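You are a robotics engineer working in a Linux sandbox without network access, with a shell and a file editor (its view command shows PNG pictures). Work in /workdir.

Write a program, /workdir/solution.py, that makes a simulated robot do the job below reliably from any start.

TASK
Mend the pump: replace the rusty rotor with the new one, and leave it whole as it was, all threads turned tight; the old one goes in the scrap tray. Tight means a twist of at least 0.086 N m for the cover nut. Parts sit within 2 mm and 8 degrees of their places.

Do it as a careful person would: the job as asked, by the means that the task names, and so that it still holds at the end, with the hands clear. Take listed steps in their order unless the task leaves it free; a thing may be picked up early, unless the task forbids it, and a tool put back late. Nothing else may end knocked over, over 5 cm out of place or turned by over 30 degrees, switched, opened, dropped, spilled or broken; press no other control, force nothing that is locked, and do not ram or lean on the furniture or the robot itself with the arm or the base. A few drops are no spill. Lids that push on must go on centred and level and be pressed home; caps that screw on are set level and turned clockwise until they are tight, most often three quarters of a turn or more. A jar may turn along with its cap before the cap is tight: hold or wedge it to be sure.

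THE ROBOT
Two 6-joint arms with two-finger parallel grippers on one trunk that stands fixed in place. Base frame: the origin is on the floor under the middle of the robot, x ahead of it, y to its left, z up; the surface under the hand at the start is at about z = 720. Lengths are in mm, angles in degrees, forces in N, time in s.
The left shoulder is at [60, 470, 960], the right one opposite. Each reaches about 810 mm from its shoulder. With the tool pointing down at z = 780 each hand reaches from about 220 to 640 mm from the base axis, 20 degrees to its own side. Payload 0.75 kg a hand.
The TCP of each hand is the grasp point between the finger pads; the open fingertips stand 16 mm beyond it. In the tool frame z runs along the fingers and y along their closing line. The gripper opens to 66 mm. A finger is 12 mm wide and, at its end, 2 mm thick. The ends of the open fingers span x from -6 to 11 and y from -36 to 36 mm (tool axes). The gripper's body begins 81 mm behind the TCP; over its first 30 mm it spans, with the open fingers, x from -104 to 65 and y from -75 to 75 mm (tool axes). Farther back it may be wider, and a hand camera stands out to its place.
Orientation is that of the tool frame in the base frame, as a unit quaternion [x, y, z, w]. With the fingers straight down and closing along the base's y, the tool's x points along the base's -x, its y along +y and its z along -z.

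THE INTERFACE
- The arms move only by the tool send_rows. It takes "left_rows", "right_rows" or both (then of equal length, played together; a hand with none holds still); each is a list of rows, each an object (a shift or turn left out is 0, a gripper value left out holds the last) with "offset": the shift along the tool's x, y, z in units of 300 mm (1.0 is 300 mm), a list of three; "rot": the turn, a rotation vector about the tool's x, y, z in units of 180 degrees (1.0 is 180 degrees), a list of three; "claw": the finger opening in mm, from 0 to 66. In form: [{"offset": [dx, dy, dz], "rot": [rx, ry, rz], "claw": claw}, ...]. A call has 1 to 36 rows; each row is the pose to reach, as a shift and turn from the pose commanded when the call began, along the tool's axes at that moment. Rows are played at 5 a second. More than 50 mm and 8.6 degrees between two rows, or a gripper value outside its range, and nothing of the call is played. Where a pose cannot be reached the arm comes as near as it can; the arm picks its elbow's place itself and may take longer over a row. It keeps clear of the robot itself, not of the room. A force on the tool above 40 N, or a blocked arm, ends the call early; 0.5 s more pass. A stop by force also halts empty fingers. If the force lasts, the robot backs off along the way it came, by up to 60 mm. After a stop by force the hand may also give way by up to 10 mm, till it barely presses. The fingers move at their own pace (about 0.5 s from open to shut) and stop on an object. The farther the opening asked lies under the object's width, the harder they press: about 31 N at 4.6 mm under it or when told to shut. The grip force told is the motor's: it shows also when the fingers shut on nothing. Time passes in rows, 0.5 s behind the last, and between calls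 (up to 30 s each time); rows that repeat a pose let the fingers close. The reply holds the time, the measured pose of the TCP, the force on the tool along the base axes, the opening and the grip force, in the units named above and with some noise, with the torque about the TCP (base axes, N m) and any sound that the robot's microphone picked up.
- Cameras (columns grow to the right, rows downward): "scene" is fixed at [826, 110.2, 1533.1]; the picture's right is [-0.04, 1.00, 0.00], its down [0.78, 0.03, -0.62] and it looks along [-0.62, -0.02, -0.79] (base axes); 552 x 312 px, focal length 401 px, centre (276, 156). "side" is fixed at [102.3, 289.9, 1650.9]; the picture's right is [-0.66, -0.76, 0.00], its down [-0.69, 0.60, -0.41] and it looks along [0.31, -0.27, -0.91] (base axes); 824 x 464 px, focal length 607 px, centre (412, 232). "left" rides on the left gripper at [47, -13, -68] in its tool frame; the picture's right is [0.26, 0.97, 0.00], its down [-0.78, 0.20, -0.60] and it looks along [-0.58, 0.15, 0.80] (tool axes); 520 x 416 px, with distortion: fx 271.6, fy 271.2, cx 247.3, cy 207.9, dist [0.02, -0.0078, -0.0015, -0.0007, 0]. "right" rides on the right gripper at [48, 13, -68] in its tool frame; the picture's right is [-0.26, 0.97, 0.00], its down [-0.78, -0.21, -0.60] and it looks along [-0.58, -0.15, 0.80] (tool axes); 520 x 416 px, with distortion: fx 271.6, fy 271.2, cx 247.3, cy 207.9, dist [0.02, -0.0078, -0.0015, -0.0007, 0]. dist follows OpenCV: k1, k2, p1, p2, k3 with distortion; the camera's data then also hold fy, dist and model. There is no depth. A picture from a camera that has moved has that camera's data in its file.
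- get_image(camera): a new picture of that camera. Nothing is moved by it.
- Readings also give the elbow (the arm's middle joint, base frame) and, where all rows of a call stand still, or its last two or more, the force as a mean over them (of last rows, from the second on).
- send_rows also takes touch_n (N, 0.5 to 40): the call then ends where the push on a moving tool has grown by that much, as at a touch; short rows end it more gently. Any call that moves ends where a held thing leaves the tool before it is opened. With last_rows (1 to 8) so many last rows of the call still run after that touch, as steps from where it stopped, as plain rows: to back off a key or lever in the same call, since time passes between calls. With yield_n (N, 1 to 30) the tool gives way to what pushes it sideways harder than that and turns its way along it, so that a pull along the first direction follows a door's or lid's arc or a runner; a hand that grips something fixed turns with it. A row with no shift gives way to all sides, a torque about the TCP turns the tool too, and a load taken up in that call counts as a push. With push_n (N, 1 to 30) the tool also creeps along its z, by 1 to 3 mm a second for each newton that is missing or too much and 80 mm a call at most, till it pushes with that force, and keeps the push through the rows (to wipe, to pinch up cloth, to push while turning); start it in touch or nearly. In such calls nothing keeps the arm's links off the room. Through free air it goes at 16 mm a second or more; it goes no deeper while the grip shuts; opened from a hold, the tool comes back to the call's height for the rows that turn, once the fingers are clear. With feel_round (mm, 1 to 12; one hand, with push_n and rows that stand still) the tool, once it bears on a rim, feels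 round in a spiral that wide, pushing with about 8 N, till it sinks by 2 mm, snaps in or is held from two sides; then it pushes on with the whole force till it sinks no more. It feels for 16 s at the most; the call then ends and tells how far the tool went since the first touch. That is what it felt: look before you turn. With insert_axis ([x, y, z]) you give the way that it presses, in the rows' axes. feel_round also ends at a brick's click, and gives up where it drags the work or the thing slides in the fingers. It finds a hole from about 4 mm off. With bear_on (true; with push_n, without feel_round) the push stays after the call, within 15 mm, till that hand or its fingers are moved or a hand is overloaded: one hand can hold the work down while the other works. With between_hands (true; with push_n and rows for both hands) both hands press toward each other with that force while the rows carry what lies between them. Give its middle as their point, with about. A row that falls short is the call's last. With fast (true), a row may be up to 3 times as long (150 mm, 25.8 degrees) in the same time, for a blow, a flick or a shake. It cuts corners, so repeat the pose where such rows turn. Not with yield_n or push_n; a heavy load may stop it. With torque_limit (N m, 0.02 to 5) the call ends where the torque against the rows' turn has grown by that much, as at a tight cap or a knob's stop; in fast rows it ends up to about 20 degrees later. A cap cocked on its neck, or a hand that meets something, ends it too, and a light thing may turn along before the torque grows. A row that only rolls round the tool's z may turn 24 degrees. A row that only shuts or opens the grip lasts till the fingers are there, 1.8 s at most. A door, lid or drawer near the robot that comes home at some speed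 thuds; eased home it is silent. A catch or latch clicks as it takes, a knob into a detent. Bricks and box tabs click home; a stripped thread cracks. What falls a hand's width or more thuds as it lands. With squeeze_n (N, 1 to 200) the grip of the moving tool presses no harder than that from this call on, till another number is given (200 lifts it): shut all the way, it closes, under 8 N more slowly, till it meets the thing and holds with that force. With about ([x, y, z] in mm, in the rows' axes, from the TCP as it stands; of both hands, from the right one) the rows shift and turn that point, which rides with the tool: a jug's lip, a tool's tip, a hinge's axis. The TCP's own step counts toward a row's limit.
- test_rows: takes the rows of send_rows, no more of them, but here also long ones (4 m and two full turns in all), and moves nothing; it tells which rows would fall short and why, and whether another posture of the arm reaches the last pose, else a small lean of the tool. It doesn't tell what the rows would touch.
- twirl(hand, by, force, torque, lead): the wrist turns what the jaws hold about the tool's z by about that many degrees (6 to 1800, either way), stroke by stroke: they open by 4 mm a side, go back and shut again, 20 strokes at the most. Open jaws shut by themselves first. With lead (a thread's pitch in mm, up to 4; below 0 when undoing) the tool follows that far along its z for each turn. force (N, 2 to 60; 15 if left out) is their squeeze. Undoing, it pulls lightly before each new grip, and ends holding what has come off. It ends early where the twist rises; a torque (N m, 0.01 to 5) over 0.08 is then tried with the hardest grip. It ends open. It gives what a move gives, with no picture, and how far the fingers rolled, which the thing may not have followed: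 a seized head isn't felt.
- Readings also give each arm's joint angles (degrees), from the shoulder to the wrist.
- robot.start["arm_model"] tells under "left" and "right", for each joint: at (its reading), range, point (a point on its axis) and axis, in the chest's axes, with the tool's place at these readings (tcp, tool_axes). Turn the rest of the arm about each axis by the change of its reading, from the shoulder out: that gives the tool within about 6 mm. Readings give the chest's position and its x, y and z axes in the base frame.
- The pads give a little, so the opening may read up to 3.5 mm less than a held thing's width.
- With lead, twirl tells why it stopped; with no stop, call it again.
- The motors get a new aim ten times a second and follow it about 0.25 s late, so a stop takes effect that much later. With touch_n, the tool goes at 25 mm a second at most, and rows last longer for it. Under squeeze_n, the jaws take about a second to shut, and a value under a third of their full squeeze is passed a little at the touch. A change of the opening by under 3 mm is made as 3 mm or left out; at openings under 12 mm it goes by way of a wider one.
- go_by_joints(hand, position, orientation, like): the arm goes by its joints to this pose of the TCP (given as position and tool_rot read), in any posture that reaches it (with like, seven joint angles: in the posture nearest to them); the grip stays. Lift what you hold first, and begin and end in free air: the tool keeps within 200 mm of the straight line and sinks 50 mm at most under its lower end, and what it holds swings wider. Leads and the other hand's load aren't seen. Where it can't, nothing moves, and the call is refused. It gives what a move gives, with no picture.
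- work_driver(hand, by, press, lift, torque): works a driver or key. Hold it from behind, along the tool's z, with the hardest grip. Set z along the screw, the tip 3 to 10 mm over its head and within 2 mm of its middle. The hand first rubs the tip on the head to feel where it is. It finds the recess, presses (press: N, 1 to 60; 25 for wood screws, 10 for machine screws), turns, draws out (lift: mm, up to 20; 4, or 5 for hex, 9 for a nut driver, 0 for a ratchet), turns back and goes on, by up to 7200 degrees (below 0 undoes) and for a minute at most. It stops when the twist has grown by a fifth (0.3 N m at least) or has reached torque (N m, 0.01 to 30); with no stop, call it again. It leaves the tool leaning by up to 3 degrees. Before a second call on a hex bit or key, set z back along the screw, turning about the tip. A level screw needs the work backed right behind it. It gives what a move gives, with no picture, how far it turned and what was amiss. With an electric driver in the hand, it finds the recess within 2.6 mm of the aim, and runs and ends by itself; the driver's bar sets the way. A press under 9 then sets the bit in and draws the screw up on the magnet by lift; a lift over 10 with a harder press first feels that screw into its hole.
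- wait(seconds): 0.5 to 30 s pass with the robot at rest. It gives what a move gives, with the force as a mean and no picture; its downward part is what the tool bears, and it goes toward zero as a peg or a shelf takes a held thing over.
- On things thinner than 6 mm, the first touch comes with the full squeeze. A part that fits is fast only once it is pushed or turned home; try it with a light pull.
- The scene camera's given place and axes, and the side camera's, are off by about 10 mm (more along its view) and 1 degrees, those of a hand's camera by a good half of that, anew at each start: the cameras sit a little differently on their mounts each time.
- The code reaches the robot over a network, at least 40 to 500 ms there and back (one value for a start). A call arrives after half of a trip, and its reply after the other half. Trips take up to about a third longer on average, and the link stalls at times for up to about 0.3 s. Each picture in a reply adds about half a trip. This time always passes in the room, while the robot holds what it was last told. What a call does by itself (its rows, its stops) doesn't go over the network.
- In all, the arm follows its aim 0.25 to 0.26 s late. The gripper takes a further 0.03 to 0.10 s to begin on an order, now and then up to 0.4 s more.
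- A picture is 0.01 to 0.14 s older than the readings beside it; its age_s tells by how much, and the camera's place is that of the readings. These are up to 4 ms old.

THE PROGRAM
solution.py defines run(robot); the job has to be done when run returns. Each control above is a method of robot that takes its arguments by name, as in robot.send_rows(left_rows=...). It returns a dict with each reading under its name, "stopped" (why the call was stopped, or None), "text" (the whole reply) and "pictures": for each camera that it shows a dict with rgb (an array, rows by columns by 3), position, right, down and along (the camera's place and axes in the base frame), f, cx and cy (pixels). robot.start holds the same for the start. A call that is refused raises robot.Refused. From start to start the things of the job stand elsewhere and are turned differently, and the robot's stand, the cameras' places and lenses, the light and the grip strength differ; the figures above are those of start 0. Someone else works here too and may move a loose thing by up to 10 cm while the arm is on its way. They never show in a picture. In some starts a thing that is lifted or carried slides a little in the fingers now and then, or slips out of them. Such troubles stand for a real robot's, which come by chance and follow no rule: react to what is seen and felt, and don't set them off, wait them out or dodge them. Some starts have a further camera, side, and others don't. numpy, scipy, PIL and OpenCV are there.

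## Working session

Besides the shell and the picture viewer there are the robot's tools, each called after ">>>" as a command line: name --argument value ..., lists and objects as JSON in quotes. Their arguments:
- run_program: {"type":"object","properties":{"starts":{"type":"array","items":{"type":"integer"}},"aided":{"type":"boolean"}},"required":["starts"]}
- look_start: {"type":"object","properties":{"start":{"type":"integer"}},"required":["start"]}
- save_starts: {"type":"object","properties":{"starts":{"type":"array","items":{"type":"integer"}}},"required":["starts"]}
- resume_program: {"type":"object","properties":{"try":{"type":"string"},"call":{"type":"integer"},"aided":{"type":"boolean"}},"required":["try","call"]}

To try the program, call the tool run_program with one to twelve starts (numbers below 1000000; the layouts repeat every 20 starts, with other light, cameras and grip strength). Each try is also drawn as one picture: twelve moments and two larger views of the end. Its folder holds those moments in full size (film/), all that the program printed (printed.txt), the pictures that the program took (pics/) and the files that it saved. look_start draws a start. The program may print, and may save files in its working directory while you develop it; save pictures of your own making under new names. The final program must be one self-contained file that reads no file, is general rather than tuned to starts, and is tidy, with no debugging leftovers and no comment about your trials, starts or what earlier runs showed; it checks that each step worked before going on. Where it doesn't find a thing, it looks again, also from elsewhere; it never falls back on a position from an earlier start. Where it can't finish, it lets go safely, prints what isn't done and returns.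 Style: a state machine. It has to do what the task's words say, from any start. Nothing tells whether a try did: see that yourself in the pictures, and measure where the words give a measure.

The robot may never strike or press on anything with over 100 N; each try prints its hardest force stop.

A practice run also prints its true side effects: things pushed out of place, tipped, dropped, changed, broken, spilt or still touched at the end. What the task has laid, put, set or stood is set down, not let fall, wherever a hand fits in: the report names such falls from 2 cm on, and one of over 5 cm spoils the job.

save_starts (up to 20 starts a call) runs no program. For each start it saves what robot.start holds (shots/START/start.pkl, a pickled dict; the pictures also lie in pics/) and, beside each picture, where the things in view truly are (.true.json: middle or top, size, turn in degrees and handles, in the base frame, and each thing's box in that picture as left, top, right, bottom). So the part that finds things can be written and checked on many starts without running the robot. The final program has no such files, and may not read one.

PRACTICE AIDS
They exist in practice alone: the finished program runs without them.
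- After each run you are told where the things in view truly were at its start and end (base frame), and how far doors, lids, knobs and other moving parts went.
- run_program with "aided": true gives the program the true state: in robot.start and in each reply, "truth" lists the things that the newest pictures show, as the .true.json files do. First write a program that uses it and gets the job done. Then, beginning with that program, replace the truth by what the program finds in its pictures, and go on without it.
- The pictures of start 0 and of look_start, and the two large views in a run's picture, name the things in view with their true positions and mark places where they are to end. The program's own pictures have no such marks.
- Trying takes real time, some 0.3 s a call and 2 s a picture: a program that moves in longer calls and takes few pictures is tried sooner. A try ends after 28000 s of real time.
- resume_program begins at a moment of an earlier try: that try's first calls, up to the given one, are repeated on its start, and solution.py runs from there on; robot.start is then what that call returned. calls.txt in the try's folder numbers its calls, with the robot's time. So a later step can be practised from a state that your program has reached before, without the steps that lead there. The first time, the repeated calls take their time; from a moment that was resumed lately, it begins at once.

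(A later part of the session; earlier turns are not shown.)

```bash
cd /workdir && cat src/b_vision.py
```

```text
# ---------------------------------------------------------------- pictures and edge fitting

class View:
    """An undistorted picture with its camera's pose and the colour maps that edges are sought in."""

    def __init__(self, picture):
        self.optics = np.array([[picture["f"], 0, picture["cx"]],
                                [0, picture.get("fy", picture["f"]), picture["cy"]], [0, 0, 1.0]])
        u, _, v = np.linalg.svd(np.array([picture["right"], picture["down"], picture["along"]]).T)
        self.camera = pose(picture["position"], u @ v)
        self.size = np.array(picture["rgb"].shape[1::-1])
        sources = cv2.initUndistortRectifyMap(self.optics, np.array(picture.get("dist", np.zeros(5)), float),
                                              None, self.optics, self.size.tolist(), cv2.CV_32FC1)
        image = cv2.GaussianBlur(picture["rgb"].astype(np.float32), (0, 0), 0.7)
        image = cv2.remap(image, *sources, cv2.INTER_LANCZOS4, borderMode=cv2.BORDER_REPLICATE)
        high, low = image.max(2), image.min(2)
        grey = (high - low < 0.2 * high) & (low > 80) & (high < 245)
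        if grey.sum() > 500:
            image *= 170 / np.median(image[grey], 0)
        red, green, blue = cv2.split(image)
        light = (red + green + blue) / 3
        self.maps = {"light": light, "dark": -light, "any": light, "value": image.max(2),
                     "blue": np.maximum(blue - red, 0), "red": np.maximum(red - green, 0),
                     "brass": np.maximum(green - blue, 0), "free": np.ones_like(light),
                     "rust": np.maximum(np.minimum(red - green, 4 * (green - blue)), 0)}

    def project(self, points, camera=None):
        camera = self.camera if camera is None else camera
        rays = (points - camera[:3, 3]) @ (camera[:3, :3] @ self.optics.T)
        return rays[..., :2] / np.maximum(rays[..., 2:], 1)

    def sample(self, image, pixels):
        """Values of a map, given by name or as an array, at pixels; 0 outside the picture."""
        image = self.maps[image] if isinstance(image, str) else image
        flat = np.clip(pixels, -9, 9000).reshape(-1, 2)
        block = np.zeros((len(flat) // 256 + 1, 256, 2), np.float32)
        block.reshape(-1, 2)[:len(flat)] = flat
        values = cv2.remap(image, block, None, cv2.INTER_LINEAR).reshape(-1, *image.shape[2:])
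        return values[:len(flat)].reshape(pixels.shape[:-1] + image.shape[2:])

    def shows(self, pixels):
        within = np.all((pixels > 3) & (pixels < self.size - 4), axis=-1)
        return within & (self.sample("free", pixels) > 0.99)

    def share(self, colour, least, full):
        """A map from 0 to 1 of how clearly each pixel has a colour."""
        ratio = self.maps[colour] / (self.maps["light"] + 10)
        return np.clip((ratio - least) / (full - least), 0, 1)

    def plainness(self):
        """A map that is 1 where the picture is an even grey, like the table."""
        smooth = cv2.medianBlur(np.clip(self.maps["light"], 0, 255).astype(np.uint8), 7).astype(np.float32)
        slope = cv2.morphologyEx(smooth, cv2.MORPH_GRADIENT, np.ones((5, 5)))
        tint = cv2.blur(self.maps["value"] - self.maps["light"], (3, 3))
        return ((np.maximum(slope, tint) < 0.11 * (smooth + 20)) & (smooth > 75)).astype(np.float32)

    def grain(self, colour, blur):
        """A map of the way that edges run near each pixel, as cosine and sine of twice its angle, and of "free"."""
        if (colour, blur) not in self.maps:
            x, y = (cv2.Sobel(self.maps[colour], cv2.CV_32F, k, 1 - k) / 8 for k in (1, 0))
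            field = (x + 1j * y) ** 2 / (x * x + y * y + 16) * self.maps["free"]
            layers = np.dstack([field.real, field.imag, self.maps["free"]]).astype(np.float32)
            self.maps[colour, blur] = cv2.GaussianBlur(layers, (0, 0), blur)
        return self.maps[colour, blur]

    def beside(self, shapes, margin, camera=None):
        """A map that is 0 on and near convex shapes, each given by its corners, and 1 elsewhere."""
        mask = np.ones_like(self.maps["free"])
        for corners in shapes:
            outline = cv2.convexHull(np.clip(self.project(corners, camera), -9000, 9000).astype(np.int32))
            cv2.fillConvexPoly(mask, outline, 0)
            cv2.polylines(mask, [outline], True, 0, 2 * margin + 1)
        return mask

    def without(self, shapes):
        """A copy in which convex shapes, each given by its corners, count as hidden."""
        view = copy.copy(self)
        view.maps = {name: image for name, image in self.maps.items() if isinstance(name, str)}
        view.maps["free"] = self.maps["free"] * self.beside(shapes, 2)
        return view

    def find_edges(self, camera, colour, points, outward, along, reach):
        """Seek the edge across the outline at each point: whether found, where, and its normal."""
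        pixels = self.project(points, camera)
        tangent = unit(self.project(points + 0.1 * along, camera) - pixels)
        normal = np.c_[tangent[:, 1], -tangent[:, 0]]
        away = self.project(points + 0.1 * outward, camera) - pixels
        normal *= np.where((away * normal).sum(1) < 0, -1, 1)[:, None]
        steps = np.arange(-reach - 1, reach + 1.01, 0.5)
        line = pixels[:, None] + steps[None, :, None] * normal[:, None]
        profile = sum(self.sample(colour, line + k * tangent[:, None]) for k in (-1, 0, 1)) / 3
        drop = (profile[:, :-4] - profile[:, 4:]) * self.shows(line[:, 2:-2])
        drop, steps = np.abs(drop) if colour == "any" else drop, steps[2:-2]
        best = np.argmax(drop * np.exp(-0.5 * (steps / reach) ** 2), 1)
        inner = np.clip(best, 1, len(steps) - 2)
        before, peak, after = (drop[np.arange(len(points)), inner + k] for k in (-1, 0, 1))
        fraction = 0.5 * (before - after) / np.minimum(before - 2 * peak + after, -1e-6)
        offset = steps[inner] + 0.5 * np.clip(fraction, -1, 1)
        found = (best == inner) & (peak > (6 if colour == "any" else 9)) & (before > 0) & (after > 0)
        return found, pixels + offset[:, None] * normal, normal


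class Solid:
    """A prism, or a tapered one, between two counter-clockwise polygons.

    colour names the map in which its edges show; without one it only hides other solids.
    edges tells which of them are used: its "outline", the "rim" of its top, or "all" sharp ones.
    """

    def __init__(self, polygon, low, high, colour=None, edges="outline", step=2.0, upper=None):
        self.colour, self.edges, self.flat = colour, edges, high - low < 0.1
        count = len(polygon)
        foot = np.c_[polygon, np.full(count, float(low))]
        top = np.c_[polygon if upper is None else upper, np.full(count, float(high))]
        self.corners = np.r_[foot, top]
        self.normals = np.r_[unit(np.cross(np.roll(foot, -1, 0) - foot, top - foot)), [-UP, UP]]
        self.offsets = (self.normals * np.r_[foot, foot[:1], top[:1]]).sum(1)
        points, along, faces = [], [], []
        for ring, cap in ((foot, count), (top, count + 1)):
            sides = np.roll(ring, -1, 0) - ring
            run = np.r_[0, np.cumsum(np.linalg.norm(sides, axis=1))]
            marks = np.arange(step / 2, run[-1], step)
            side = np.searchsorted(run, marks) - 1
            points.append(ring[side] + unit(sides[side]) * (marks - run[side])[:, None])
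            along.append(unit(sides[side]))
            faces.append(np.c_[side, np.full(len(side), cap)])
        for share in np.arange(step / 2, high - low, step) / (high - low):
            points.append(foot + share * (top - foot))
            along.append(unit(top - foot))
            faces.append(np.c_[np.arange(count), np.roll(np.arange(count), 1)])
        self.points, self.along, self.faces = map(np.concatenate, (points, along, faces))

    def at(self, place, plain=False):
        """A copy that stands at a pose; a plain one only hides others."""
        moved = copy.copy(self)
        moved.colour = None if plain else self.colour
        moved.corners, moved.points = apply(place, self.corners), apply(place, self.points)
        moved.normals, moved.along = self.normals @ place[:3, :3].T, self.along @ place[:3, :3].T
        moved.offsets = self.offsets + moved.normals @ place[:3, 3]
        return moved

    def outline(self, eye):
        front = (self.normals @ eye > self.offsets)[self.faces]
        normals = self.normals[self.faces]
        if self.edges == "rim":
            chosen = (self.faces[:, 1] == len(self.normals) - 1) & front[:, 1]
            return self.points[chosen], normals[chosen, 0], self.along[chosen]
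        chosen = front[:, 0] != front[:, 1]
        if self.edges == "all":
            chosen |= front.all(1) & ((normals[:, 0] * normals[:, 1]).sum(1) < 0.6)
        return self.points[chosen], unit(normals[chosen].sum(1)), self.along[chosen]

    def contains(self, point):
        return bool(np.all(self.normals @ point < self.offsets))

    def hides(self, points, eye, margin=1.0):
        gap = points @ self.normals.T - self.offsets
        gap[:, :-2] -= np.minimum(margin, gap.max(1) - 0.2)[:, None]
        rate = (eye - points) @ self.normals.T
        crossing = -gap / np.where(np.abs(rate) < 1e-9, 1e-9, rate)
        enter = np.where(rate < 0, crossing, 0).max(1)
        return enter < np.where(rate >= 0, crossing, 1).min(1) - 1e-6


def visible_edges(view, solids, camera, framed=True):
    """Yield colour, points, outward and along directions of each outline that the view shows."""
    eye = camera[:3, 3]
    for solid in solids:
        if solid.colour:
            points, outward, along = solid.outline(eye)
            seen = view.shows(view.project(points, camera)) if framed else np.ones(len(points), bool)
            for other in solids:
                if other is not solid and not other.flat:
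                    seen &= ~other.hides(points, eye)
            if seen.any():
                yield solid.colour, points[seen], outward[seen], along[seen]


class Fit:
    """Fits parameters so that the outlines of solids lie on the edges in pictures.

    Each shot is a view, solids, and a function that gives the camera's pose in the solids' frame
    from the parameters. The result is values with their covariance; hits counts the outline points
    that lie on an edge, and score is their share of the visible ones.
    """

    def __init__(self, shots, prior, covariance, reaches, guess=None):
        self.values = np.array(prior if guess is None else guess, float)
        self.covariance, self.hits, self.score = covariance, 0, 0.0
        belief = np.linalg.inv(covariance)
        for reach in reaches:
            self.matches, self.visible = self._match(shots, reach)
            if not self.matches:
                return
            scale = max(reach / 5, 0.4)
            for _ in range(3):
                errors = self._errors(self.values)
                slopes = np.array([(self._errors(self.values + step) - errors) * 1e3
                                   for step in np.eye(len(prior)) * 1e-3]).T
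                weighted = slopes.T / (9 * (scale ** 2 + errors ** 2))
                self.covariance = np.linalg.inv(weighted @ slopes + belief)
                self.values -= self.covariance @ (weighted @ errors + belief @ (self.values - prior))
        self.hits = int((np.abs(self._errors(self.values)) < 1.0).sum())
        self.score = self.hits / max(self.visible, 60)

    def _match(self, shots, reach):
        matches, expected = [], 0
        for view, solids, camera_of in shots:
            camera, pieces = camera_of(self.values), []
            for colour, points, outward, along in visible_edges(view, solids, camera):
                found, pixels, normal = view.find_edges(camera, colour, points, outward, along, reach)
                expected += len(points)
                if found.any():
                    pieces.append((points[found], pixels[found], normal[found]))
            if pieces:
                matches.append((view, camera_of, *map(np.concatenate, zip(*pieces))))
        return matches, expected

    def _errors(self, values):
        return np.concatenate([((view.project(points, camera_of(values)) - pixels) * normal).sum(1)
                               for view, camera_of, points, pixels, normal in self.matches])


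def spread(*deviations):
    return np.diag(np.square(np.hstack(deviations).astype(float)))


def fit_pose(views, solids, place, doubt, reaches=(6, 4, 2, 2), axes=np.eye(3)):
    """Refine a thing's pose; doubt is how far it may be shifted and turned, along the given axes."""
    def moved(change):
        return nudged(place, np.r_[axes @ change[:3], axes @ change[3:]])

    shots = [(view, solids, lambda change, view=view: inverse(moved(change)) @ view.camera) for view in views]
    fit = Fit(shots, np.zeros(6), spread(doubt), reaches)
    fit.pose = moved(fit.values)
    return fit


def likeness(views, solids, place, shifts, turns=np.eye(3), blur=1.2):
    """How well the views' edges run along a thing's outline, when it is shifted and turned a little from a pose."""
    agreeing, shown = np.zeros(len(shifts)), 1
    for view in views:
        camera = inverse(place) @ view.camera
        outlines = list(visible_edges(view, solids, camera, framed=False))
        total = sum(len(points) for _, points, _, _ in outlines)
        stride = total // 50 + 1
        for colour, points, _, along in outlines:
            points, along = (v[::stride] @ (turns @ place[:3, :3]).swapaxes(-1, -2) for v in (points, along))
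            points = points + place[:3, 3]
            way = (unit(view.project(points + along) - view.project(points)) @ [1j, -1]) ** 2
            grain = view.sample(view.grain(colour, blur), view.project(shifts[:, None] + points))
            agreeing = agreeing + (grain[..., 0] * way.real + grain[..., 1] * way.imag).sum(1) * stride / total
            shown = shown + grain[..., 2].sum(1) * stride / total
    return agreeing / shown


def best_views(views, places):
    """The four views that show some places most fully and closely."""
    shares = [(view.shows(view.project(places)).mean(), view) for view in views]
    shares.sort(key=lambda pair: -pair[0] / norm(pair[1].camera[:3, 3] - places.mean(0)))
    return [view for share, view in shares[:4] if share > 0.3]


def likeliest(scored, count):
    return [place for _, place in sorted(scored, key=lambda pair: -pair[0])[:count]]


def shaken_home(views, solids, places, freedom, count):
    """The likeliest of some rough poses, each improved by ever smaller random shifts and turns."""
    chance, corners = np.random.default_rng(0), np.vstack([solid.corners for solid in solids])
    found = []
    for place in places:
        showing = best_views(views, apply(place, corners))
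        for blur in (2.5, 2.5, 1.8, 1.8, 1.2, 1.2) if all(freedom) else (1.2, 1.2):
            changes = chance.normal(size=(400, 6)) * np.linspace(0, blur - 0.3, 400)[:, None] * freedom
            turns = Rotation.from_rotvec(changes[:, 3:], degrees=True).as_matrix()
            changes[:, :3] += (np.eye(3) - turns) @ place[:3, :3] @ corners.mean(0)
            scores = likeness(showing, solids, place, changes[:, :3], turns, blur)
            place = nudged(place, changes[scores.argmax()])
        found.append((scores.max(), place))
    return likeliest(found, count)


def likely_poses(views, solids, rests, places, count, blur=1.2):
    """The poses in which a thing looks likeliest, of the given rests shifted to the given places."""
    tiles = np.unique(places[:, :2] // 60, axis=0, return_inverse=True)[1].ravel()
    found = []
    for tile in np.unique(tiles):
        near = places[tiles == tile]
        middle = near.mean(0)
        showing = best_views(views, near)
        for rest in rests if showing else ():
            scores = likeness(showing, solids, pose(middle) @ rest, near - middle, blur=blur)
            found.append((scores.max(), pose(near[scores.argmax()]) @ rest))
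    return likeliest(found, count)


# ---------------------------------------------------------------- shapes of the things

STUD_Y = 48.1
STUD_TOP = 74.0
BODY_TOP = 54.0
COVER_TOP = 62.0
ROTOR_FOOT = 30.0
ECCENTRICITY = 3.2
TRAY_FLOOR = 4.0
FINGER_END = 15.6


def rotor_outline():
    """The four lobes: a trochoid, shrunk by the radius of the ring's teeth and some play."""
    angles = np.arange(64) * np.pi / 32
    tooth, normal = (26.2 * np.exp(1j * angles) + k * ECCENTRICITY * np.exp(5j * angles) for k in (1, 5))
    points = tooth - 11.5 * normal / np.abs(normal)
    return np.c_[points.real, points.imag]


def ring_outline():
    """The hollow of the ring: a circle with five round teeth, one of them on +y."""
    angles = np.radians(wrap(np.arange(180) * 2.0 - 90, 72))
    tooth = 26.2 * np.cos(angles) - np.sqrt(np.maximum(10.7 ** 2 - (26.2 * np.sin(angles)) ** 2, 0))
    return circle(1, corners=180) * np.where(np.abs(angles) < 0.42, np.minimum(tooth, 22), 22)[:, None]


def rounded(half_x, half_y, radius=11):
    arcs = circle(radius, corners=16)
    return np.array([corner + arcs[(4 * k + 8 + step) % 16] for k, corner in
                     enumerate(rectangle(half_x - radius, half_y - radius)) for step in range(5)])


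def contour(outline, height, step=1.5):
    return Solid(outline, height, height + 0.05, "any", "rim", step)


STUDS = [(0, -STUD_Y), (0, STUD_Y)]
LOZENGE = hull(np.vstack([circle(36.9, corners=72)] + [circle(10.9, stud) for stud in STUDS]))
LOBES = rotor_outline()
HOUSING = [Solid(rectangle(41.75, 71.7), 0, 9.4, "blue", step=3), Solid(rectangle(36, 24, (26, 0)), 10, 36),
           Solid(LOZENGE, 30, BODY_TOP - 4.5), contour(LOZENGE, BODY_TOP, 2),
           *(Solid(circle(4, stud), BODY_TOP, STUD_TOP) for stud in STUDS)]
RING = [contour(ring_outline(), 0)]
STUD_HOLES = [circle(4.5, stud) for stud in STUDS]
COVER = [Solid(LOZENGE, 0, 8, "any", "rim"), Solid(circle(13.8), 8, 24), contour(circle(7.8), 24),
         *(contour(hole, 8) for hole in STUD_HOLES),
         *(contour(outline, 0, 2).at(pose(rotation=DOWN)) for outline in (LOZENGE, circle(7.8), *STUD_HOLES))]
NUT = [Solid(circle(8.5), 0, 1.5, "brass", step=1), Solid(circle(7.5, corners=6), 2.2, 10.4, "brass", step=1),
       Solid(circle(7.5, corners=6), 2.2, 10.4, "any", "all", 1), contour(circle(4.2), 11, 1)]
TRAY = [Solid(rounded(67, 57.5), 1.5, 28.5, "red", step=4, upper=rounded(70.3, 60.1))]
TRAY_BULK = [Solid(rectangle(70, 60), 0, TRAY_FLOOR),
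             *(Solid(rectangle(3, 60, (x, 0)), 0, 30) for x in (-67, 67)),
             *(Solid(rectangle(70, 3, (0, y)), 0, 30) for y in (-57, 57))]
KITCHEN_ROLL = [Solid(circle(56, corners=48), 0, 230, "any", step=6)]


def rotor(colour, edges):
    cores = [hull(LOBES[np.abs(LOBES[:, k]) < 4.5]) for k in (0, 1)] + [circle(15, corners=4)]
    return [Solid(circle(6.5), 0, 10, colour), Solid(LOBES, 10, 24, colour, edges, 1.5),
            Solid(circle(6.5), 24, 61.6, colour, edges, 1.5), *(Solid(core, 10, 24) for core in cores)]


def fingers(opening, length=22.0, colour=None):
    """The tapered ends of the two fingers, in the tool frame."""
    def section(side, back):
        x0, x1 = -2.1 - 0.348 * back, 7.81 + 0.198 * back
        y0, y1 = opening / 2 - 0.05 + 0.092 * back, opening / 2 + 1.67 + 0.432 * back
        return rectangle((x1 - x0) / 2, (y1 - y0) / 2, ((x0 + x1) / 2, side * (y0 + y1) / 2))

    solids = [Solid(section(side, length), FINGER_END - length, FINGER_END, colour, step=0.8,
                    upper=section(side, 0)) for side in (-1, 1)]
    for solid in solids:
        real = solid.points[:, 2] > FINGER_END - length + 0.1
        solid.points, solid.along, solid.faces = solid.points[real], solid.along[real], solid.faces[real]
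    return solids


def finger_bulk(opening):
    """The corners of four convex pieces that hold all of the fingers, in the tool frame."""
    sections = ((45, (-18, 16.7), (4, 21)), (55, (-30, 21.5), (8, 38)), (72, (-36, 21), (6, 60)))
    root = np.array([(x, opening / 2 + y, FINGER_END - back) for back, xs, ys in sections for x in xs for y in ys])
    return [finger.corners for finger in fingers(opening, 55)] + [root, root * [1, -1, 1]]


def pump_likeness(view, places):
    """How much of the pump's blue plate the view shows at each pose."""
    floor = grid(np.arange(-57, 58, 7.6), np.arange(-87, 88, 7.9), [9])
    blue = view.share("blue", 0.15, 0.45)
    eye = apply(inverse(places[len(places) // 2]), view.camera[:3, 3])
    plate = (np.abs(floor[:, 0]) < 42) & (np.abs(floor[:, 1]) < 72) & ~HOUSING[2].hides(floor, eye)
    return view.sample(blue, view.project(apply_each(places, floor))) @ np.where(plate, 1.0, -1.0) / max(plate.sum(), 1)


def shifted_poses(places, rotation=np.eye(3)):
    result = np.tile(pose(rotation=rotation), (len(places), 1, 1))
    result[:, :3, 3] = places
    return result


def find_pump(views, table_height):
    """The pump's rough pose in the frame of the views' cameras: a rusty spot over a blue plate."""
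    places = grid(np.arange(180, 680, 3), np.arange(-450, 450, 3), [table_height])
    rust = 0
    for view in views:
        brown = view.share("red", 0.25, 0.5) * view.share("brass", 0.05, 0.15)
        spot = cv2.GaussianBlur(brown, (0, 0), 2) - cv2.GaussianBlur(brown, (0, 0), 8)
        rust = np.maximum(rust, view.sample(spot, view.project(places + 87 * UP)))
    best, best_score = None, 0.15
    for _ in range(8):
        centre = places[rust.argmax()]
        rust[np.linalg.norm(places - centre, axis=1) < 25] = 0
        near = centre + grid(np.arange(-40, 41, 5), np.arange(-40, 41, 5), [0])
        for yaw in range(-90, 90, 5):
            scores = np.array([pump_likeness(view, shifted_poses(near, turn_z(yaw))) for view in views])
            weights = np.maximum(scores.max(1), 0) ** 2
            if weights.sum() > best_score:
                place = np.average(near[scores.argmax(1)], 0, weights)
                best, best_score = pose(place, turn_z(yaw)), weights.sum()
    if best is None:
        raise Trouble("the pump isn't to be seen")
    return best
```

```bash
cd /workdir && cat src/d_plan.py
```

```text
# ---------------------------------------------------------------- the things and the room on the bench

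CELL = 3.0
TABLE = grid(np.arange(-300, 330, CELL), np.arange(-420, 420, CELL), [0]).reshape(-1, int(840 / CELL), 3)
ROBOT_BODY = Solid(rectangle(185, 600), 700, 845, step=500)


class Thing:
    """A loose thing: its shape, the poses in which it rests on a level surface, and where it is.

    It looks the same after a turn by period. Each fall is a tilt and a roll in which it may lie.
    It counts as found where at least least_score of its outline shows.
    """
    least_score = 0.5

    def __init__(self, name, solids, period, falls=(), bulk=None):
        self.name, self.solids, self.bulk, self.period = name, solids, bulk or solids, period
        self.pose, self.seat = pose(), None
        self.lost, self.hidden, self.seated = True, False, False
        self.corners = np.vstack([solid.corners for solid in solids])
        self.centre = (self.corners.min(0) + self.corners.max(0)) / 2
        self.radius = np.linalg.norm(self.corners - self.centre, axis=1).max()
        self.rests = [pose()] + [self.lying(tilt, roll) for tilt, roll in falls]

    def lying(self, tilt, roll):
        rotation = turn_y(tilt) @ turn_z(roll)
        return pose(-np.r_[rotation[:2] @ self.centre, (self.corners @ rotation[2]).min()], rotation)

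    def headings(self, rest):
        """A rest turned all round, finely enough for a search."""
        radius = np.linalg.norm(apply(rest, self.corners)[:, :2], axis=1).max()
        period = self.period if abs(rest[2, 2]) > 0.99 else 360
        count = int(np.ceil(period / max(300 / radius, 10)))
        return [pose(rotation=turn_z(period * k / count)) @ rest for k in range(count)]

    def all_turns(self):
        """The thing turned coarsely in all ways about its middle."""
        return [pose(rotation=turn_z(way) @ turn_y(tilt) @ turn_z(roll)) @ pose(-self.centre)
                for tilt in range(0, 181, 30) for way in np.arange(0, 359, 30 / max(np.sin(np.radians(tilt)), 0.01))
                for roll in range(0, self.period, 30)]

    def middle(self):
        return apply(self.pose, self.centre)

    def on_pump(self):
        x, y, z = apply(self.pose, self.corners).T
        return bool(np.any((np.abs(x) < 42) & (np.abs(y) < 64) & (z > 45)))


class Hold:
    """A way to hold a part, with the grasps that turn and tilt the tool about a point on it.

    The point comes to lie at pad, given as the tool's x and z. The fingers come down opened by spare
    more than the width that they read on the part. Tilted, they keep higher up as rise tells, to
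    clear the face below. Only grasps tilted by no more than lean serve in and out of the part's seat.
    """

    def __init__(self, point, pad, width, yaws, tilts, *, spare=14, rise=5, lean=0):
        self.point, self.width, self.opening = np.array(point, float), width, width + spare
        angles = grid(tilts, yaws, [0])[:, :2]
        self.straight = np.abs(angles[:, 0]) <= lean
        self.grasps = np.array([
            pose(self.point + rise * (np.abs(turn_y(tilt)[2]).sum() - 1) * UP, turn_z(yaw) @ turn_y(tilt) @ DOWN)
            @ pose([-pad[0], 0, -pad[1]]) for tilt, yaw in angles])


POKES = Hold((0, 0, 8), (2.8, 10.6), 0, range(0, 360, 15), range(-45, 46, 15)).grasps


class Part(Thing):
    """A part of the pump with its seat there, its holds from the best on, and those to turn it over by."""
    takes_fingers = False  # whether its bore is wide enough for the shut fingers

    def __init__(self, name, solids, period, falls, seat, holds, rim_holds=()):
        super().__init__(name, solids, period, falls)
        self.pose, self.seat = seat, seat
        self.lost, self.seated, self.tight, self.dropped = False, True, False, False
        self.holds, self.hold, self.rim_holds = holds, holds[0], rim_holds

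    def overturned(self):
        return bool(self.rim_holds) and tilt_of(self.pose) > 80

    def overhang(self, tool):
        """How far the part stands above the fingertips."""
        tips = np.vstack([finger.corners for finger in fingers(self.hold.width)])
        return apply(self.pose, self.corners)[:, 2].max() - apply(tool, tips)[:, 2].min()


def make_parts():
    """The two nuts, the cover, the rusty rotor and the new one."""
    round_about, slight, steep = range(0, 360, 15), range(-40, 41, 10), range(-120, 121, 10)
    by_flats = [Hold((0, 0, 9), (0.8, 10.6), 12.2, range(0, 360, 60), slight, spare=spare) for spare in (14, 6)]
    by_flange = [Hold((0, 0, 0.8), (2.6, 12.1), 16.2, range(0, 360, 10), range(60, 301, 10), spare=8, rise=0)]
    by_boss = [Hold((0, 0, 16), (2.3, 10.6), 27.3, round_about, slight, lean=20)]
    by_bore_and_edge = [Hold((x, 0, 0), (-0.2, 11.8), 31.3, (90, 270), range(140, 221, 20), spare=8, rise=0)
                        for x in (21, -21)]
    by_shaft = [Hold((0, 0, height), (2.3, 10.6), 13.2, round_about, steep, spare=spare, lean=30)
                for height, spare in ((41, 14), (41, 6), (33, 6), (53, 6))]
    nuts = [Part("nut", NUT, 60, [(102, 30), (93, 0), (180, 0)], pose([*stud, COVER_TOP]), by_flats, by_flange)
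            for stud in STUDS[::-1]]
    cover = Part("cover", COVER, 180, [(180, 0)], pose(BODY_TOP * UP), by_boss, by_bore_and_edge)
    old = Part("rusty rotor", rotor("rust", "outline"), 90, [(101, 45)], pose(ROTOR_FOOT * UP), by_shaft)
    new = Part("new rotor", rotor("any", "all"), 90, [(101, 45)], pose(ROTOR_FOOT * UP), by_shaft)
    new.lost, new.seated = True, False
    cover.least_score, cover.takes_fingers = 0.65, True
    return nuts, cover, old, new


@functools.lru_cache(None)
def hand_points(opening):
    """Points on the fingers, the gripper's body, its camera and the wrist, in the tool frame."""
    rings = [finger.corners for length in (8, 16, 28, 40, 55) for finger in fingers(opening, length)]
    plates = ((-22, 22, 76, -81), (-42, 65, 32, -81), (38, 72, 30, -58), (-104, -50, 24, -98))
    body = [grid(np.linspace(x0, x1, (x1 - x0) // 12 + 2), np.linspace(-y, y, y // 6 + 2), [z])
            for x0, x1, y, z in plates]
    wrist = grid([-104, -45, 0, 65], [-35, 0, 35], [-140]), grid([-45, 45], [-45, 45], [-200])
    return np.unique(np.vstack([*rings, *finger_bulk(opening)[2:], *body, *wrist]), axis=0)


def cells(points):
    """The indices of the table's cells under points."""
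    index = np.round((points[..., :2] - TABLE[0, 0, :2]) / CELL).astype(int)
    return tuple(np.moveaxis(np.clip(index, 0, np.array(TABLE.shape[:2]) - 1), -1, 0))


def depth_within(mask):
    return cv2.distanceTransform(mask.astype(np.uint8), cv2.DIST_L2, 5) * CELL


def tops_of(solids):
    """How high the solids stand on each cell of the table."""
    tops = np.zeros(TABLE.shape[:2], np.float32)
    for solid in sorted(solids, key=lambda solid: solid.corners[:, 2].max()):
        outline = cv2.convexHull(np.array(cells(solid.corners)[::-1], np.int32).T)
        cv2.fillConvexPoly(tops, outline, float(solid.corners[:, 2].max()))
    return tops


class TableMap:
    """Which cells are bare table: an even grey in the nearest views, in one stretch with the pump."""

    def __init__(self):
        self.votes = np.zeros((2, *TABLE.shape[:2]))
        self.bare = None

    def update(self, views, solids):
        self.votes *= 0.25
        for view in views:
            pixels, free = view.project(TABLE), view.beside([solid.corners for solid in solids], 3)
            weight = view.shows(pixels) * view.sample(free, pixels) / np.square(TABLE - view.camera[:3, 3]).sum(2)
            self.votes += [weight * view.sample(view.plainness(), pixels), weight]
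        plain = self.votes[0] / (self.votes[1] + 1e-30)
        from_known = depth_within(tops_of(solids) == 0)
        plain[from_known < 13] = 1
        labels = cv2.connectedComponents((depth_within(plain > 0.7) > 21).astype(np.uint8))[1]
        from_stretch = depth_within(labels != labels[cells(np.zeros(3))])
        self.bare = (np.minimum(from_stretch, from_known) < 33) & (cv2.medianBlur(np.float32(plain), 5) > 0.4)


class Room:
    """How high things stand on the table; what is neither bare nor known is taken for a steep heap."""

    def __init__(self, bare, solids):
        tops, unknown = tops_of(solids), ~bare
        self.heights = np.where(unknown & (tops == 0), np.minimum(22 + 1.2 * depth_within(unknown), 240), tops)
        self.widened = [cv2.dilate(self.heights, np.ones((size, size))) for size in (1, 5, 9)]

    def clearance(self, points, widen=0):
        return (points[..., 2] - self.widened[widen][cells(points)]).min(-1)

    def strain(self, arm, tools, opening):
        """How ill each pose suits an arm, by lean, stretch and nearness to things; infinite if it can't be."""
        able = arm.reaches(tools, 6) & arm.reaches(raised(tools, 70), 3) & (tools[:, 2, 2] < -0.3)
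        joints, points = arm.joints_for(tools)[able], apply_each(tools[able], hand_points(opening))
        under = cells(points)
        touching = np.array([(points[..., 2] - heights[under]).min(1) < 1 for heights in self.widened])
        costs = np.full(len(tools), np.inf)
        costs[able] = (np.where(touching[0], np.inf, 3 * touching[1] + touching[2]) + self.heights[under].max(1) / 150
                       + 6 * np.arccos(np.minimum(-tools[able, 2, 2], 1)) + np.maximum(52 - joints[:, 2], 0) ** 2 / 100
                       + np.maximum(25 - joints[:, 4], 0) / 3 + np.abs(joints[:, 5]) / 400)
        return costs

    def free_spots(self, part, rests, level=0.0, near=(0, 0), count=12):
        """Poses in which a part has room on the surface at this level, each with a cost."""
        room, places = depth_within(self.heights == level), TABLE[::3, ::3].reshape(-1, 3) + level * UP
        spots = []
        for rest in (pose(rotation=turn_z(yaw)) @ rest for rest in rests for yaw in range(0, 360, 45)):
            rim = hull(apply(rest, part.corners)[:, :2])
            gaps = room[cells(places[:, None, :2] + np.r_[rim, rim[::3] / 2])].min(1)
            costs = 40 / np.clip(gaps, 10, 45) + np.linalg.norm(places[:, :2] - near, axis=1) / 100
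            costs += np.where(gaps < 10, np.inf, np.maximum(places[:, 0] - 80, 0) / 40)
            for _ in range(count):
                best = costs.argmin()
                if np.isfinite(costs[best]):
                    spots.append((pose(places[best]) @ rest, costs[best]))
                costs[np.linalg.norm(places - places[best], axis=1) < (20 if level else 156 / count ** 0.5)] = np.inf
        return spots

    def route(self, arms, part, goals, into_seat):
        """The first leg of the easiest way to bring a part to one of the goals, each a pose with a cost.

        Chooses the part's hold. Gives the arm, the grasp, where the leg ends, and whether that is
        a goal or a stop on the table.
        """
        for hold in part.rim_holds if part.overturned() else part.holds:
            part.hold = hold
            leg = self._first_leg(arms, part, goals, into_seat)
            if leg:
                return leg
        raise Trouble(f"no hand can move the {part.name} from where it is")

    def push(self, arms, part):
        """The easiest push of shut fingers that gives a part more room: the arm and its first and last pose."""
        corners = apply(part.pose, part.corners)
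        foot = np.r_[part.middle()[:2], corners[:, 2].min()]
        corners = corners - foot
        gaps = depth_within(self.heights < foot[2] + 3)
        by_bore = part.takes_fingers and abs(part.pose[2, 2]) > 0.95
        best, least = None, np.inf
        for way in np.c_[circle(1, corners=24), np.zeros(24)]:
            front = foot + 0.7 * corners[corners @ way > 0]
            blocked = any(gaps[cells(front + step * way)].min() == 0 for step in range(15, 51, 7))
            room = gaps[cells(foot + 0.7 * corners + 50 * way)].min()
            touch = (corners[:, 2].max() - 10) * UP if by_bore else ((corners @ way).min() - 9) * way
            tools = pose(foot + touch) @ POKES
            for arm in arms if room and not blocked else ():
                costs = np.mean([self.strain(arm, pose(step * way) @ tools, 0) for step in range(0, 61, 10)], 0)
                if costs.min() + 100 / room < least:
                    tool, least = tools[costs.argmin()], costs.min() + 100 / room
                    best = arm, tool, pose(60 * way) @ tool
        if best is None:
            raise Trouble(f"no hand can move the {part.name} from where it is")
        return best

    def _first_leg(self, arms, part, goals, into_seat):
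        def strains(place):
            return np.hstack([self.strain(arm, place @ part.hold.grasps, part.hold.opening) for arm in arms])

        ways = [(arm, grasp) for arm in arms for grasp in part.hold.grasps]
        leaning = np.where(np.tile(part.hold.straight, len(arms)), 0, np.inf)
        picks = strains(part.pose) + (leaning if part.seated else 0)
        costs = np.array([strains(goal) + cost + (leaning if into_seat else 0) for goal, cost in goals])
        for stops in range(3):
            if not goals or np.isinf(picks).all():
                break
            if np.isfinite(picks + costs).any():
                goal, way = np.unravel_index(np.argmin(picks + costs), costs.shape)
                return (*ways[way], goals[goal][0], stops == 0)
            if stops == 0:
                rests = part.rests[:1 if part.rim_holds and not part.overturned() else 2]
                goals = self.free_spots(part, rests, count=32)
                halts = np.array([strains(goal) + cost / 2 for goal, cost in goals]).reshape(-1, len(ways))
            costs = halts + (halts + costs.min(0)).min(1, keepdims=True)
        return None
```

```bash
cd /workdir && sed -n 1,345p src/e_job.py
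```

```text
# ---------------------------------------------------------------- the skills

NEAR = (6, 4, 2, 2)
FAR = (12, 8, 5, 3, 2, 2)
IN_PLACE = [0.3, 0.3, 0.1, 0.1, 0.1, 0.5]
STANDING = [4, 4, 0.1, 0.1, 0.1, 8]
ASKEW = [4, 4, 4, 8, 8, 8]
IN_HAND = [0.7, 0.3, 2.5, 0.5, 4, 1.5]
TIGHT_TWIST = 0.16
PINCH_TURN = 5  # how far beyond whole turns a nut goes till it has that twist
LOOKOUT_RANGE = np.array([110, 220])


class Mechanic:
    """Knows where the things are, and how to look for them, carry them and turn them."""

    def __init__(self, robot):
        self.robot = robot
        self.nuts, self.cover, self.old, self.new = make_parts()
        self.parts = [self.cover, self.old, self.new, *self.nuts]
        self.tray = Thing("scrap tray", TRAY, 180, bulk=TRAY_BULK)
        self.things = [self.tray, *self.parts]
        self.obstacles = []
        self.arms = [Arm(robot, name) for name in ("right", "left")]
        self.working = list(self.arms)
        self.table = TableMap()
        self.hemmed_in = None

    # What is where

    def scenery(self, without=None):
        """All known solids; the pump's housing and seated cover keep their edges as landmarks."""
        for arm in self.arms:
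            if arm.held:
                arm.held.pose = arm.tool @ arm.grip
        landmark = COVER[0] if self.cover.seated else None
        return HOUSING + [solid.at(thing.pose, solid is not landmark) for thing in self.things
                          if thing is not without and not thing.lost for solid in thing.bulk]

    def room(self, without=None, more=()):
        arm = self.arms[0]
        body = ROBOT_BODY.at(pose(arm.calibration[6:9] * [1, 1, 0]) @ arm.base)
        return Room(self.table.bare, [*self.scenery(without), *self.obstacles, body, *more])

    def look(self, arm, search=0):
        """Take a picture with a hand, and set the arm right by the pump if it shows."""
        view = arm.look()
        view.shows_pump = arm.sight_pump(view, self.scenery(), search)
        return view

    def look_round(self, arm, place):
        """Four views from above a place, with the wrist rolled on in between."""
        goal = arm.within_reach(arm.upright(place))
        way = 1 if arm.roll_left(1) > arm.roll_left(-1) else -1
        self.travel(arm, turned(goal, way * (307 - arm.roll_left(way, goal))), None if arm.held else 66)
        views = []
        while len(views) < 4:
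            if views and not arm.roll(90 * way):
                raise Trouble(f"the {arm.name} hand was stopped")
            views.append(self.look(arm))
            if arm.held:
                views[-1].maps["free"] *= views[-1].beside([apply(arm.tool @ arm.grip, arm.held.corners)], 8)
        return views

    def best_fit(self, thing, views, guesses, doubt, reaches=NEAR, axes=np.eye(3)):
        others = self.scenery(thing)
        fits = (fit_pose(views, thing.solids + [solid.at(inverse(guess), True) for solid in others],
                         guess, doubt, reaches, axes) for guess in guesses)
        return max(fits, key=lambda fit: fit.score)

    def sight(self, thing, views, doubt, reaches=NEAR, axes=np.eye(3), guesses=None):
        """Fit a thing's pose anew; tells whether it is about where it was thought to be."""
        fit = self.best_fit(thing, views, guesses or [thing.pose], doubt, reaches, axes)
        if fit.score > 0.4:
            thing.pose = fit.pose
        return fit.score > 0.4

    def sight_loose(self, part, view, reaches=NEAR):
        """Sight a part that rests on something, and may be turned otherwise than it seemed."""
        return self.sight(part, [view], STANDING, reaches, guesses=[turned(part.pose, yaw) for yaw in (0, -15, 15, 30)])

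    def is_gone(self, thing, views):
        """Whether the views show a thing's place without the thing."""
        fit = self.best_fit(thing, views, [thing.pose], [2, 2, 1.5, 1, 1, 5])
        return fit.visible > 40 and fit.hits < 0.33 * fit.visible

    def guesses(self, thing, views, rests, within):
        """Yield likely poses of a thing: first in one of these rests on some surface, then propped up anyhow."""
        tops = tops_of(self.scenery(thing))
        away = np.linalg.norm(TABLE[..., :2] - thing.middle()[:2], axis=2)
        near = (depth_within(~self.table.bare) < 25 + thing.radius / 2) & (away < within)
        places = np.r_[TABLE[near], (TABLE + tops[..., None] * UP)[near & (tops > 0)]]
        over_seat = grid([], [], []) if thing.seat is None else thing.seat[:3, 3] + grid([0], [0], range(24))
        corners = apply(thing.pose, thing.corners)
        sunk = (tops[cells(corners)] - corners[:, 2]).max()
        resting = [raised(thing.pose, sunk * (abs(sunk) < 6))]
        resting += likely_poses(views, thing.solids, thing.headings(pose()), over_seat, 3)
        for rest in rests:
            rough = likely_poses(views, thing.solids, thing.headings(rest), places, 30)
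            resting += shaken_home(views, thing.solids, rough, [2, 2, 0, 0, 0, 7], 10)
        yield resting
        props = cv2.dilate(np.maximum(tops, 22 * ~self.table.bare), np.ones((int(thing.radius / 1.5),) * 2))
        near &= (away < 130) & (TABLE[..., :2] % 6 == 0).all(2)
        places = np.vstack([TABLE[near & (props + thing.radius * (props > 0) > z - 8)] + z * UP
                            for z in range(6, 100, 6)])
        rough = likely_poses(views, thing.solids, thing.all_turns(), places, 60, 2.5)
        yield shaken_home(views, thing.solids, rough, [2, 2, 2, 7, 7, 7], 10)

    def find(self, thing, views, within=np.inf, upright=False):
        """Search views for a thing, up to some distance from where it was; tells whether it shows."""
        def merit(fit):
            sunk = apply(fit.pose, thing.corners)[:, 2].min() < -4
            if sunk or any(solid.contains(apply(fit.pose, thing.centre)) for solid in HOUSING):
                return 0
            return fit.hits / max(fit.visible, 220)

        others = [part for part in self.parts if part not in (thing, self.cover) and not part.lost]
        views = [view.without([apply(part.pose, part.corners) for part in others]) for view in views]
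        best, best_merit = None, thing.least_score
        for guesses in self.guesses(thing, views, thing.rests[:1] if upright else thing.rests, within):
            for guess in guesses:
                fit = self.best_fit(thing, views, [guess], STANDING, NEAR[1:])
                askew = self.best_fit(thing, views, [fit.pose], ASKEW, FAR[1:])
                change = difference(askew.pose, fit.pose)
                if max(merit(fit), merit(askew) - 0.05) > best_merit:
                    propped = merit(askew) > merit(fit) + 0.1 and (change[2] > 3 or norm(change[3:5]) > 5)
                    best, best_merit = (askew if propped else fit).pose, max(merit(fit), merit(askew) - 0.05)
            if upright or best_merit > thing.least_score + 0.1:
                break
        if best is not None:
            thing.pose = turned(best, 180 * (thing is self.cover and best[:3, 0] @ thing.pose[:3, 0] < 0))
        return best is not None

    def seek(self, thing, views):
        """Look for a lost thing: in these views, then where it last was, then all over the table."""
        def look_at(place, height):
            arm = min(self.arms, key=lambda arm: (not arm.held, 60 * (arm not in self.working) + arm.sign * place[1]))
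            place = place - np.clip(norm(place) - 110, 0, 50) * unit(place)
            return self.look_round(arm, np.r_[place / max(norm(place / LOOKOUT_RANGE), 1), height])

        stations = [(thing.middle()[:2], 160), ((-40, -200), 190), ((-40, 200), 190), ((-100, 0), 200), ((90, 0), 200)]
        for station in stations + [None]:
            if self.find(thing, views):
                close = look_at(thing.middle()[:2], 165)
                if self.find(thing, close, 25):
                    thing.lost = thing.hidden = False
                    return close
            if station:
                views = look_at(np.array(station[0], float), station[1]) + views[:8]
        thing.hidden = True
        return []

    def note_seated(self, part):
        """Tell from its pose whether a part sits in its place; a nut does once it is on its stud."""
        error = difference(part.pose, part.seat)
        depth = 10 if part in self.nuts else 1.8
        part.seated = norm(error[:2]) < 2 and error[2] < depth and tilt_of(part.pose) < 6

    def in_tray(self, part):
        return bool(np.all(np.abs(apply(inverse(self.tray.pose), part.middle())) < [64, 54, 45]))

    def sight_held(self, arm):
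        """See how the held part sits in the fingers by now; it may have slid down in them."""
        part = arm.held
        view = self.look(arm)
        part.pose = arm.tool @ arm.grip
        guesses = [raised(part.pose, -slide) for slide in np.arange(0, np.clip(part.overhang(arm.tool) - 3, 1, 25), 7)]
        if self.sight(part, [view], IN_HAND, FAR, arm.tool[:3, :3], guesses):
            arm.grip = inverse(arm.tool) @ part.pose
        return view

    # Moving about

    def park(self, arm):
        self.travel(arm, arm.upright(apply(arm.base, [300, -arm.sign * 400, 1010])), 66, alone=False)
        self.working.remove(arm)

    def travel(self, arm, goal, opening=None, alone=True):
        """Go to a pose in free air over whatever is in the way, with the other arm parked."""
        for other in [other for other in self.working if alone and other is not arm]:
            self.park(other)
        self.working += [arm] * (arm not in self.working)
        start = arm.tool
        marks = [goal]
        if self.table.bare is not None:
            room, points = self.room(arm.held), hand_points(round(max(arm.opening, opening or 0)))
            if arm.held:
                points = np.r_[points, apply(arm.grip, arm.held.corners[::3])]
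            change = difference(goal, start)
            if abs(arm.joints_for(goal)[5] - arm.joints[5]) > 20:
                points = np.vstack([points @ turn_z(angle) for angle in range(0, 360, 20)])
            way = [nudged(start, change * share) for share in np.linspace(0, 1, int(norm(change[:3]) / 8) + 2)]
            lacking = np.array([12 - room.clearance(apply(mark, points), 1) for mark in way])
            if lacking.max() > 4:
                level = max(mark[2, 3] + lack for mark, lack in zip(way, lacking) if lack > 0)
                marks = [arm.within_reach(raised(end, level - end[2, 3])) for end in (start, goal)
                         if level > end[2, 3] + 2] + marks
        for mark in marks:
            if norm(difference(mark, arm.tool)[:2]) > 20:
                arm.anchor()
            arm.move(mark, 12 if arm.held else 20, opening if mark is goal else None)

    # Picking and placing

    def spots_for(self, part, more=()):
        """Where a part that is out of the pump may be set down on the table."""
        return self.room(part, more).free_spots(part, part.rests[:1], near=part.seat[:2, 3])

    def tray_spots(self):
        room = self.room(self.old)
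        floor = room.heights[cells(self.tray.pose[:3, 3])]
        return room.free_spots(self.old, self.old.rests, floor, self.tray.pose[:2, 3])

    def arrange(self, part, goals, into_seat=False):
        """Choose the arm, grasp and goal for a part; if need be it is first stood elsewhere on the table."""
        for _ in range(4):
            try:
                arm, grasp, goal, direct = self.room(part).route(self.arms, part, goals, into_seat)
            except Trouble:
                self.hemmed_in = None if part.on_pump() or self.in_tray(part) else part
                raise
            if direct:
                return arm, grasp, goal
            self.take(arm, part, grasp)
            self.set_down(arm, goal)
        raise Trouble(f"the {part.name} can't be brought to its place")

    def reach_for(self, arm, part, grasp):
        """Bring the open fingers down round a part, looking at it on the way."""
        above = part.overhang(part.pose @ grasp) + 8
        self.travel(arm, raised(part.pose @ grasp, above + 20), part.hold.opening)
        for height, reaches in ((above, FAR), (0, NEAR)):
            view = self.look(arm)
            if part.seated:
                self.sight(part, [view], IN_PLACE)
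            elif not self.sight_loose(part, view, reaches) and self.is_gone(part, [view]):
                part.lost = True
                raise Trouble(f"the {part.name} is no longer where it was")
            arm.move(raised(part.pose @ grasp, height), 3)
        self.sight(part, [self.look(arm)], IN_PLACE if part.seated else STANDING)

    def grip(self, arm, part, grasp):
        """Shut the fingers on a part; they draw it into their middle."""
        for _ in range(4):
            arm.settle(part.pose @ grasp, 0.8, 1.4)
            arm.jaws(part.hold.width - 12)
            if abs(arm.opening / part.hold.width - 1) < 0.105:
                grip = inverse(arm.tool) @ part.pose
                arm.held, arm.grip = part, pose([0, -apply(grip, part.hold.point)[1], 0]) @ grip
                return
            arm.jaws(part.hold.opening)
            if part in self.nuts and part.seated:
                self.sight_nut(arm, part, 30)
            elif not (part.seated or self.sight_loose(part, self.look(arm))):
                break
        raise Trouble(f"the fingers missed the {part.name}")

    def take(self, arm, part, grasp):
        """Pick a part up, drawing it straight off if it is on the pump."""
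        self.reach_for(arm, part, grasp)
        self.grip(arm, part, grasp)
        if not part.on_pump():
            arm.move(raised(arm.tool, 20), 3)
        elif not arm.lift(42 if part is self.cover else 27, 28):
            raise Trouble(f"the {part.name} is stuck")
        part.seated = False
        self.sight_held(arm)

    def let_go(self, arm):
        """Open the fingers and rise clear of the part."""
        arm.relax()
        part = arm.release()
        arm.jaws(part.hold.opening)
        arm.move(raised(arm.tool, part.overhang(arm.tool) + 15), 4)

    def set_down(self, arm, goal):
        """Stand the held part on the table or in the tray."""
        part = arm.held
        self.travel(arm, raised(goal, 34) @ inverse(arm.grip))
        view = self.sight_held(arm)
        if part is self.old and norm(goal[:2, 3] - self.tray.pose[:2, 3]) < 60:
            self.tray.lost = self.is_gone(self.tray, [view])
            if self.tray.lost:
                raise Trouble("the scrap tray is no longer where it was")
        arm.move(raised(goal, 10) @ inverse(arm.grip), 4)
        self.sight_held(arm)
        tool = goal @ inverse(arm.grip)
        arm.move(raised(tool, 3), 2)
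        arm.lower(raised(tool, -10), across=3)
        self.sight_held(arm)
        if not -8 < part.pose[2, 3] - goal[2, 3] < 5:
            self.obstacles.append(Solid(circle(4, goal[:2, 3]), 0, TRAY_FLOOR + 1))
            raise Trouble(f"the {part.name} doesn't come to stand at the right height")
        self.let_go(arm)
        part.pose = nudged(goal, difference(part.pose, goal) * [1, 1, 0, 0, 0, 1])
        if not self.sight_loose(part, self.look(arm)):
            part.lost = True
            raise Trouble(f"the {part.name} didn't stay as it was set down")

    def easiest(self, arm, spots, then=pose()):
        """The spot that suits the held part best, with room for the hand to move on by then."""
        room, tools = self.room(arm.held), np.reshape([spot for spot, _ in spots], (-1, 4, 4)) @ inverse(arm.grip)
        costs = [cost for _, cost in spots]
        for change in (pose(), then) if spots else ():
            costs = costs + room.strain(arm, tools @ change, arm.held.hold.opening) / 2
        if not np.isfinite(costs).any():
            raise Trouble(f"there is no room for the {arm.held.name}")
        return spots[np.argmin(costs)][0]

    def insert(self, arm, goal, entry, play, twist):
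        """Lower the held part to a pose in the pump; it first meets it entry mm higher up."""
        part = arm.held
        self.travel(arm, raised(goal, entry + 18) @ inverse(arm.grip))
        self.sight_held(arm)
        arm.move(raised(goal, entry + 6) @ inverse(arm.grip), 2)
        self.sight_held(arm)
        arm.settle(raised(goal, entry + 2.5) @ inverse(arm.grip), 0.5, 2)
        for radius in (0, 1.0, 1.6, 2.2, 1.6, 2.8):
            if radius:
                arm.wiggle(radius, twist * radius)
            arm.lower(raised(goal, -4) @ inverse(arm.grip))
            self.sight_held(arm)
            if part.pose[2, 3] < goal[2, 3] + play:
                part.seated = True
                return
        raise Trouble(f"the {part.name} doesn't go into its place")

    def leave_seated(self, arm, goal):
        """Let go of an inserted part, and see that it sits right."""
        part = arm.held
        self.let_go(arm)
        part.pose, part.seated = goal, False
        part.lost = not self.sight(part, [self.look(arm)], [0.4, 0.4, 1.0, 0.2, 0.2, 1.0])
        self.note_seated(part)
        if part.lost or not part.seated:
            part.seated = False
            raise Trouble(f"the {part.name} doesn't sit right")

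    # Nuts

    def sight_nut(self, arm, nut, doubt):
        """See how high a nut sits on its stud and how it is turned, which is known within doubt."""
        nut.pose = pose([*nut.seat[:2, 3], np.clip(nut.pose[2, 3], COVER_TOP, 71)], turn_z(yaw_of(nut.pose)))
        guesses = [turned(raised(nut.pose, height), yaw) for height in (0, -2.5, 2.5)
                   for yaw in range(-30, 30, 10) if abs(yaw) <= doubt]
```

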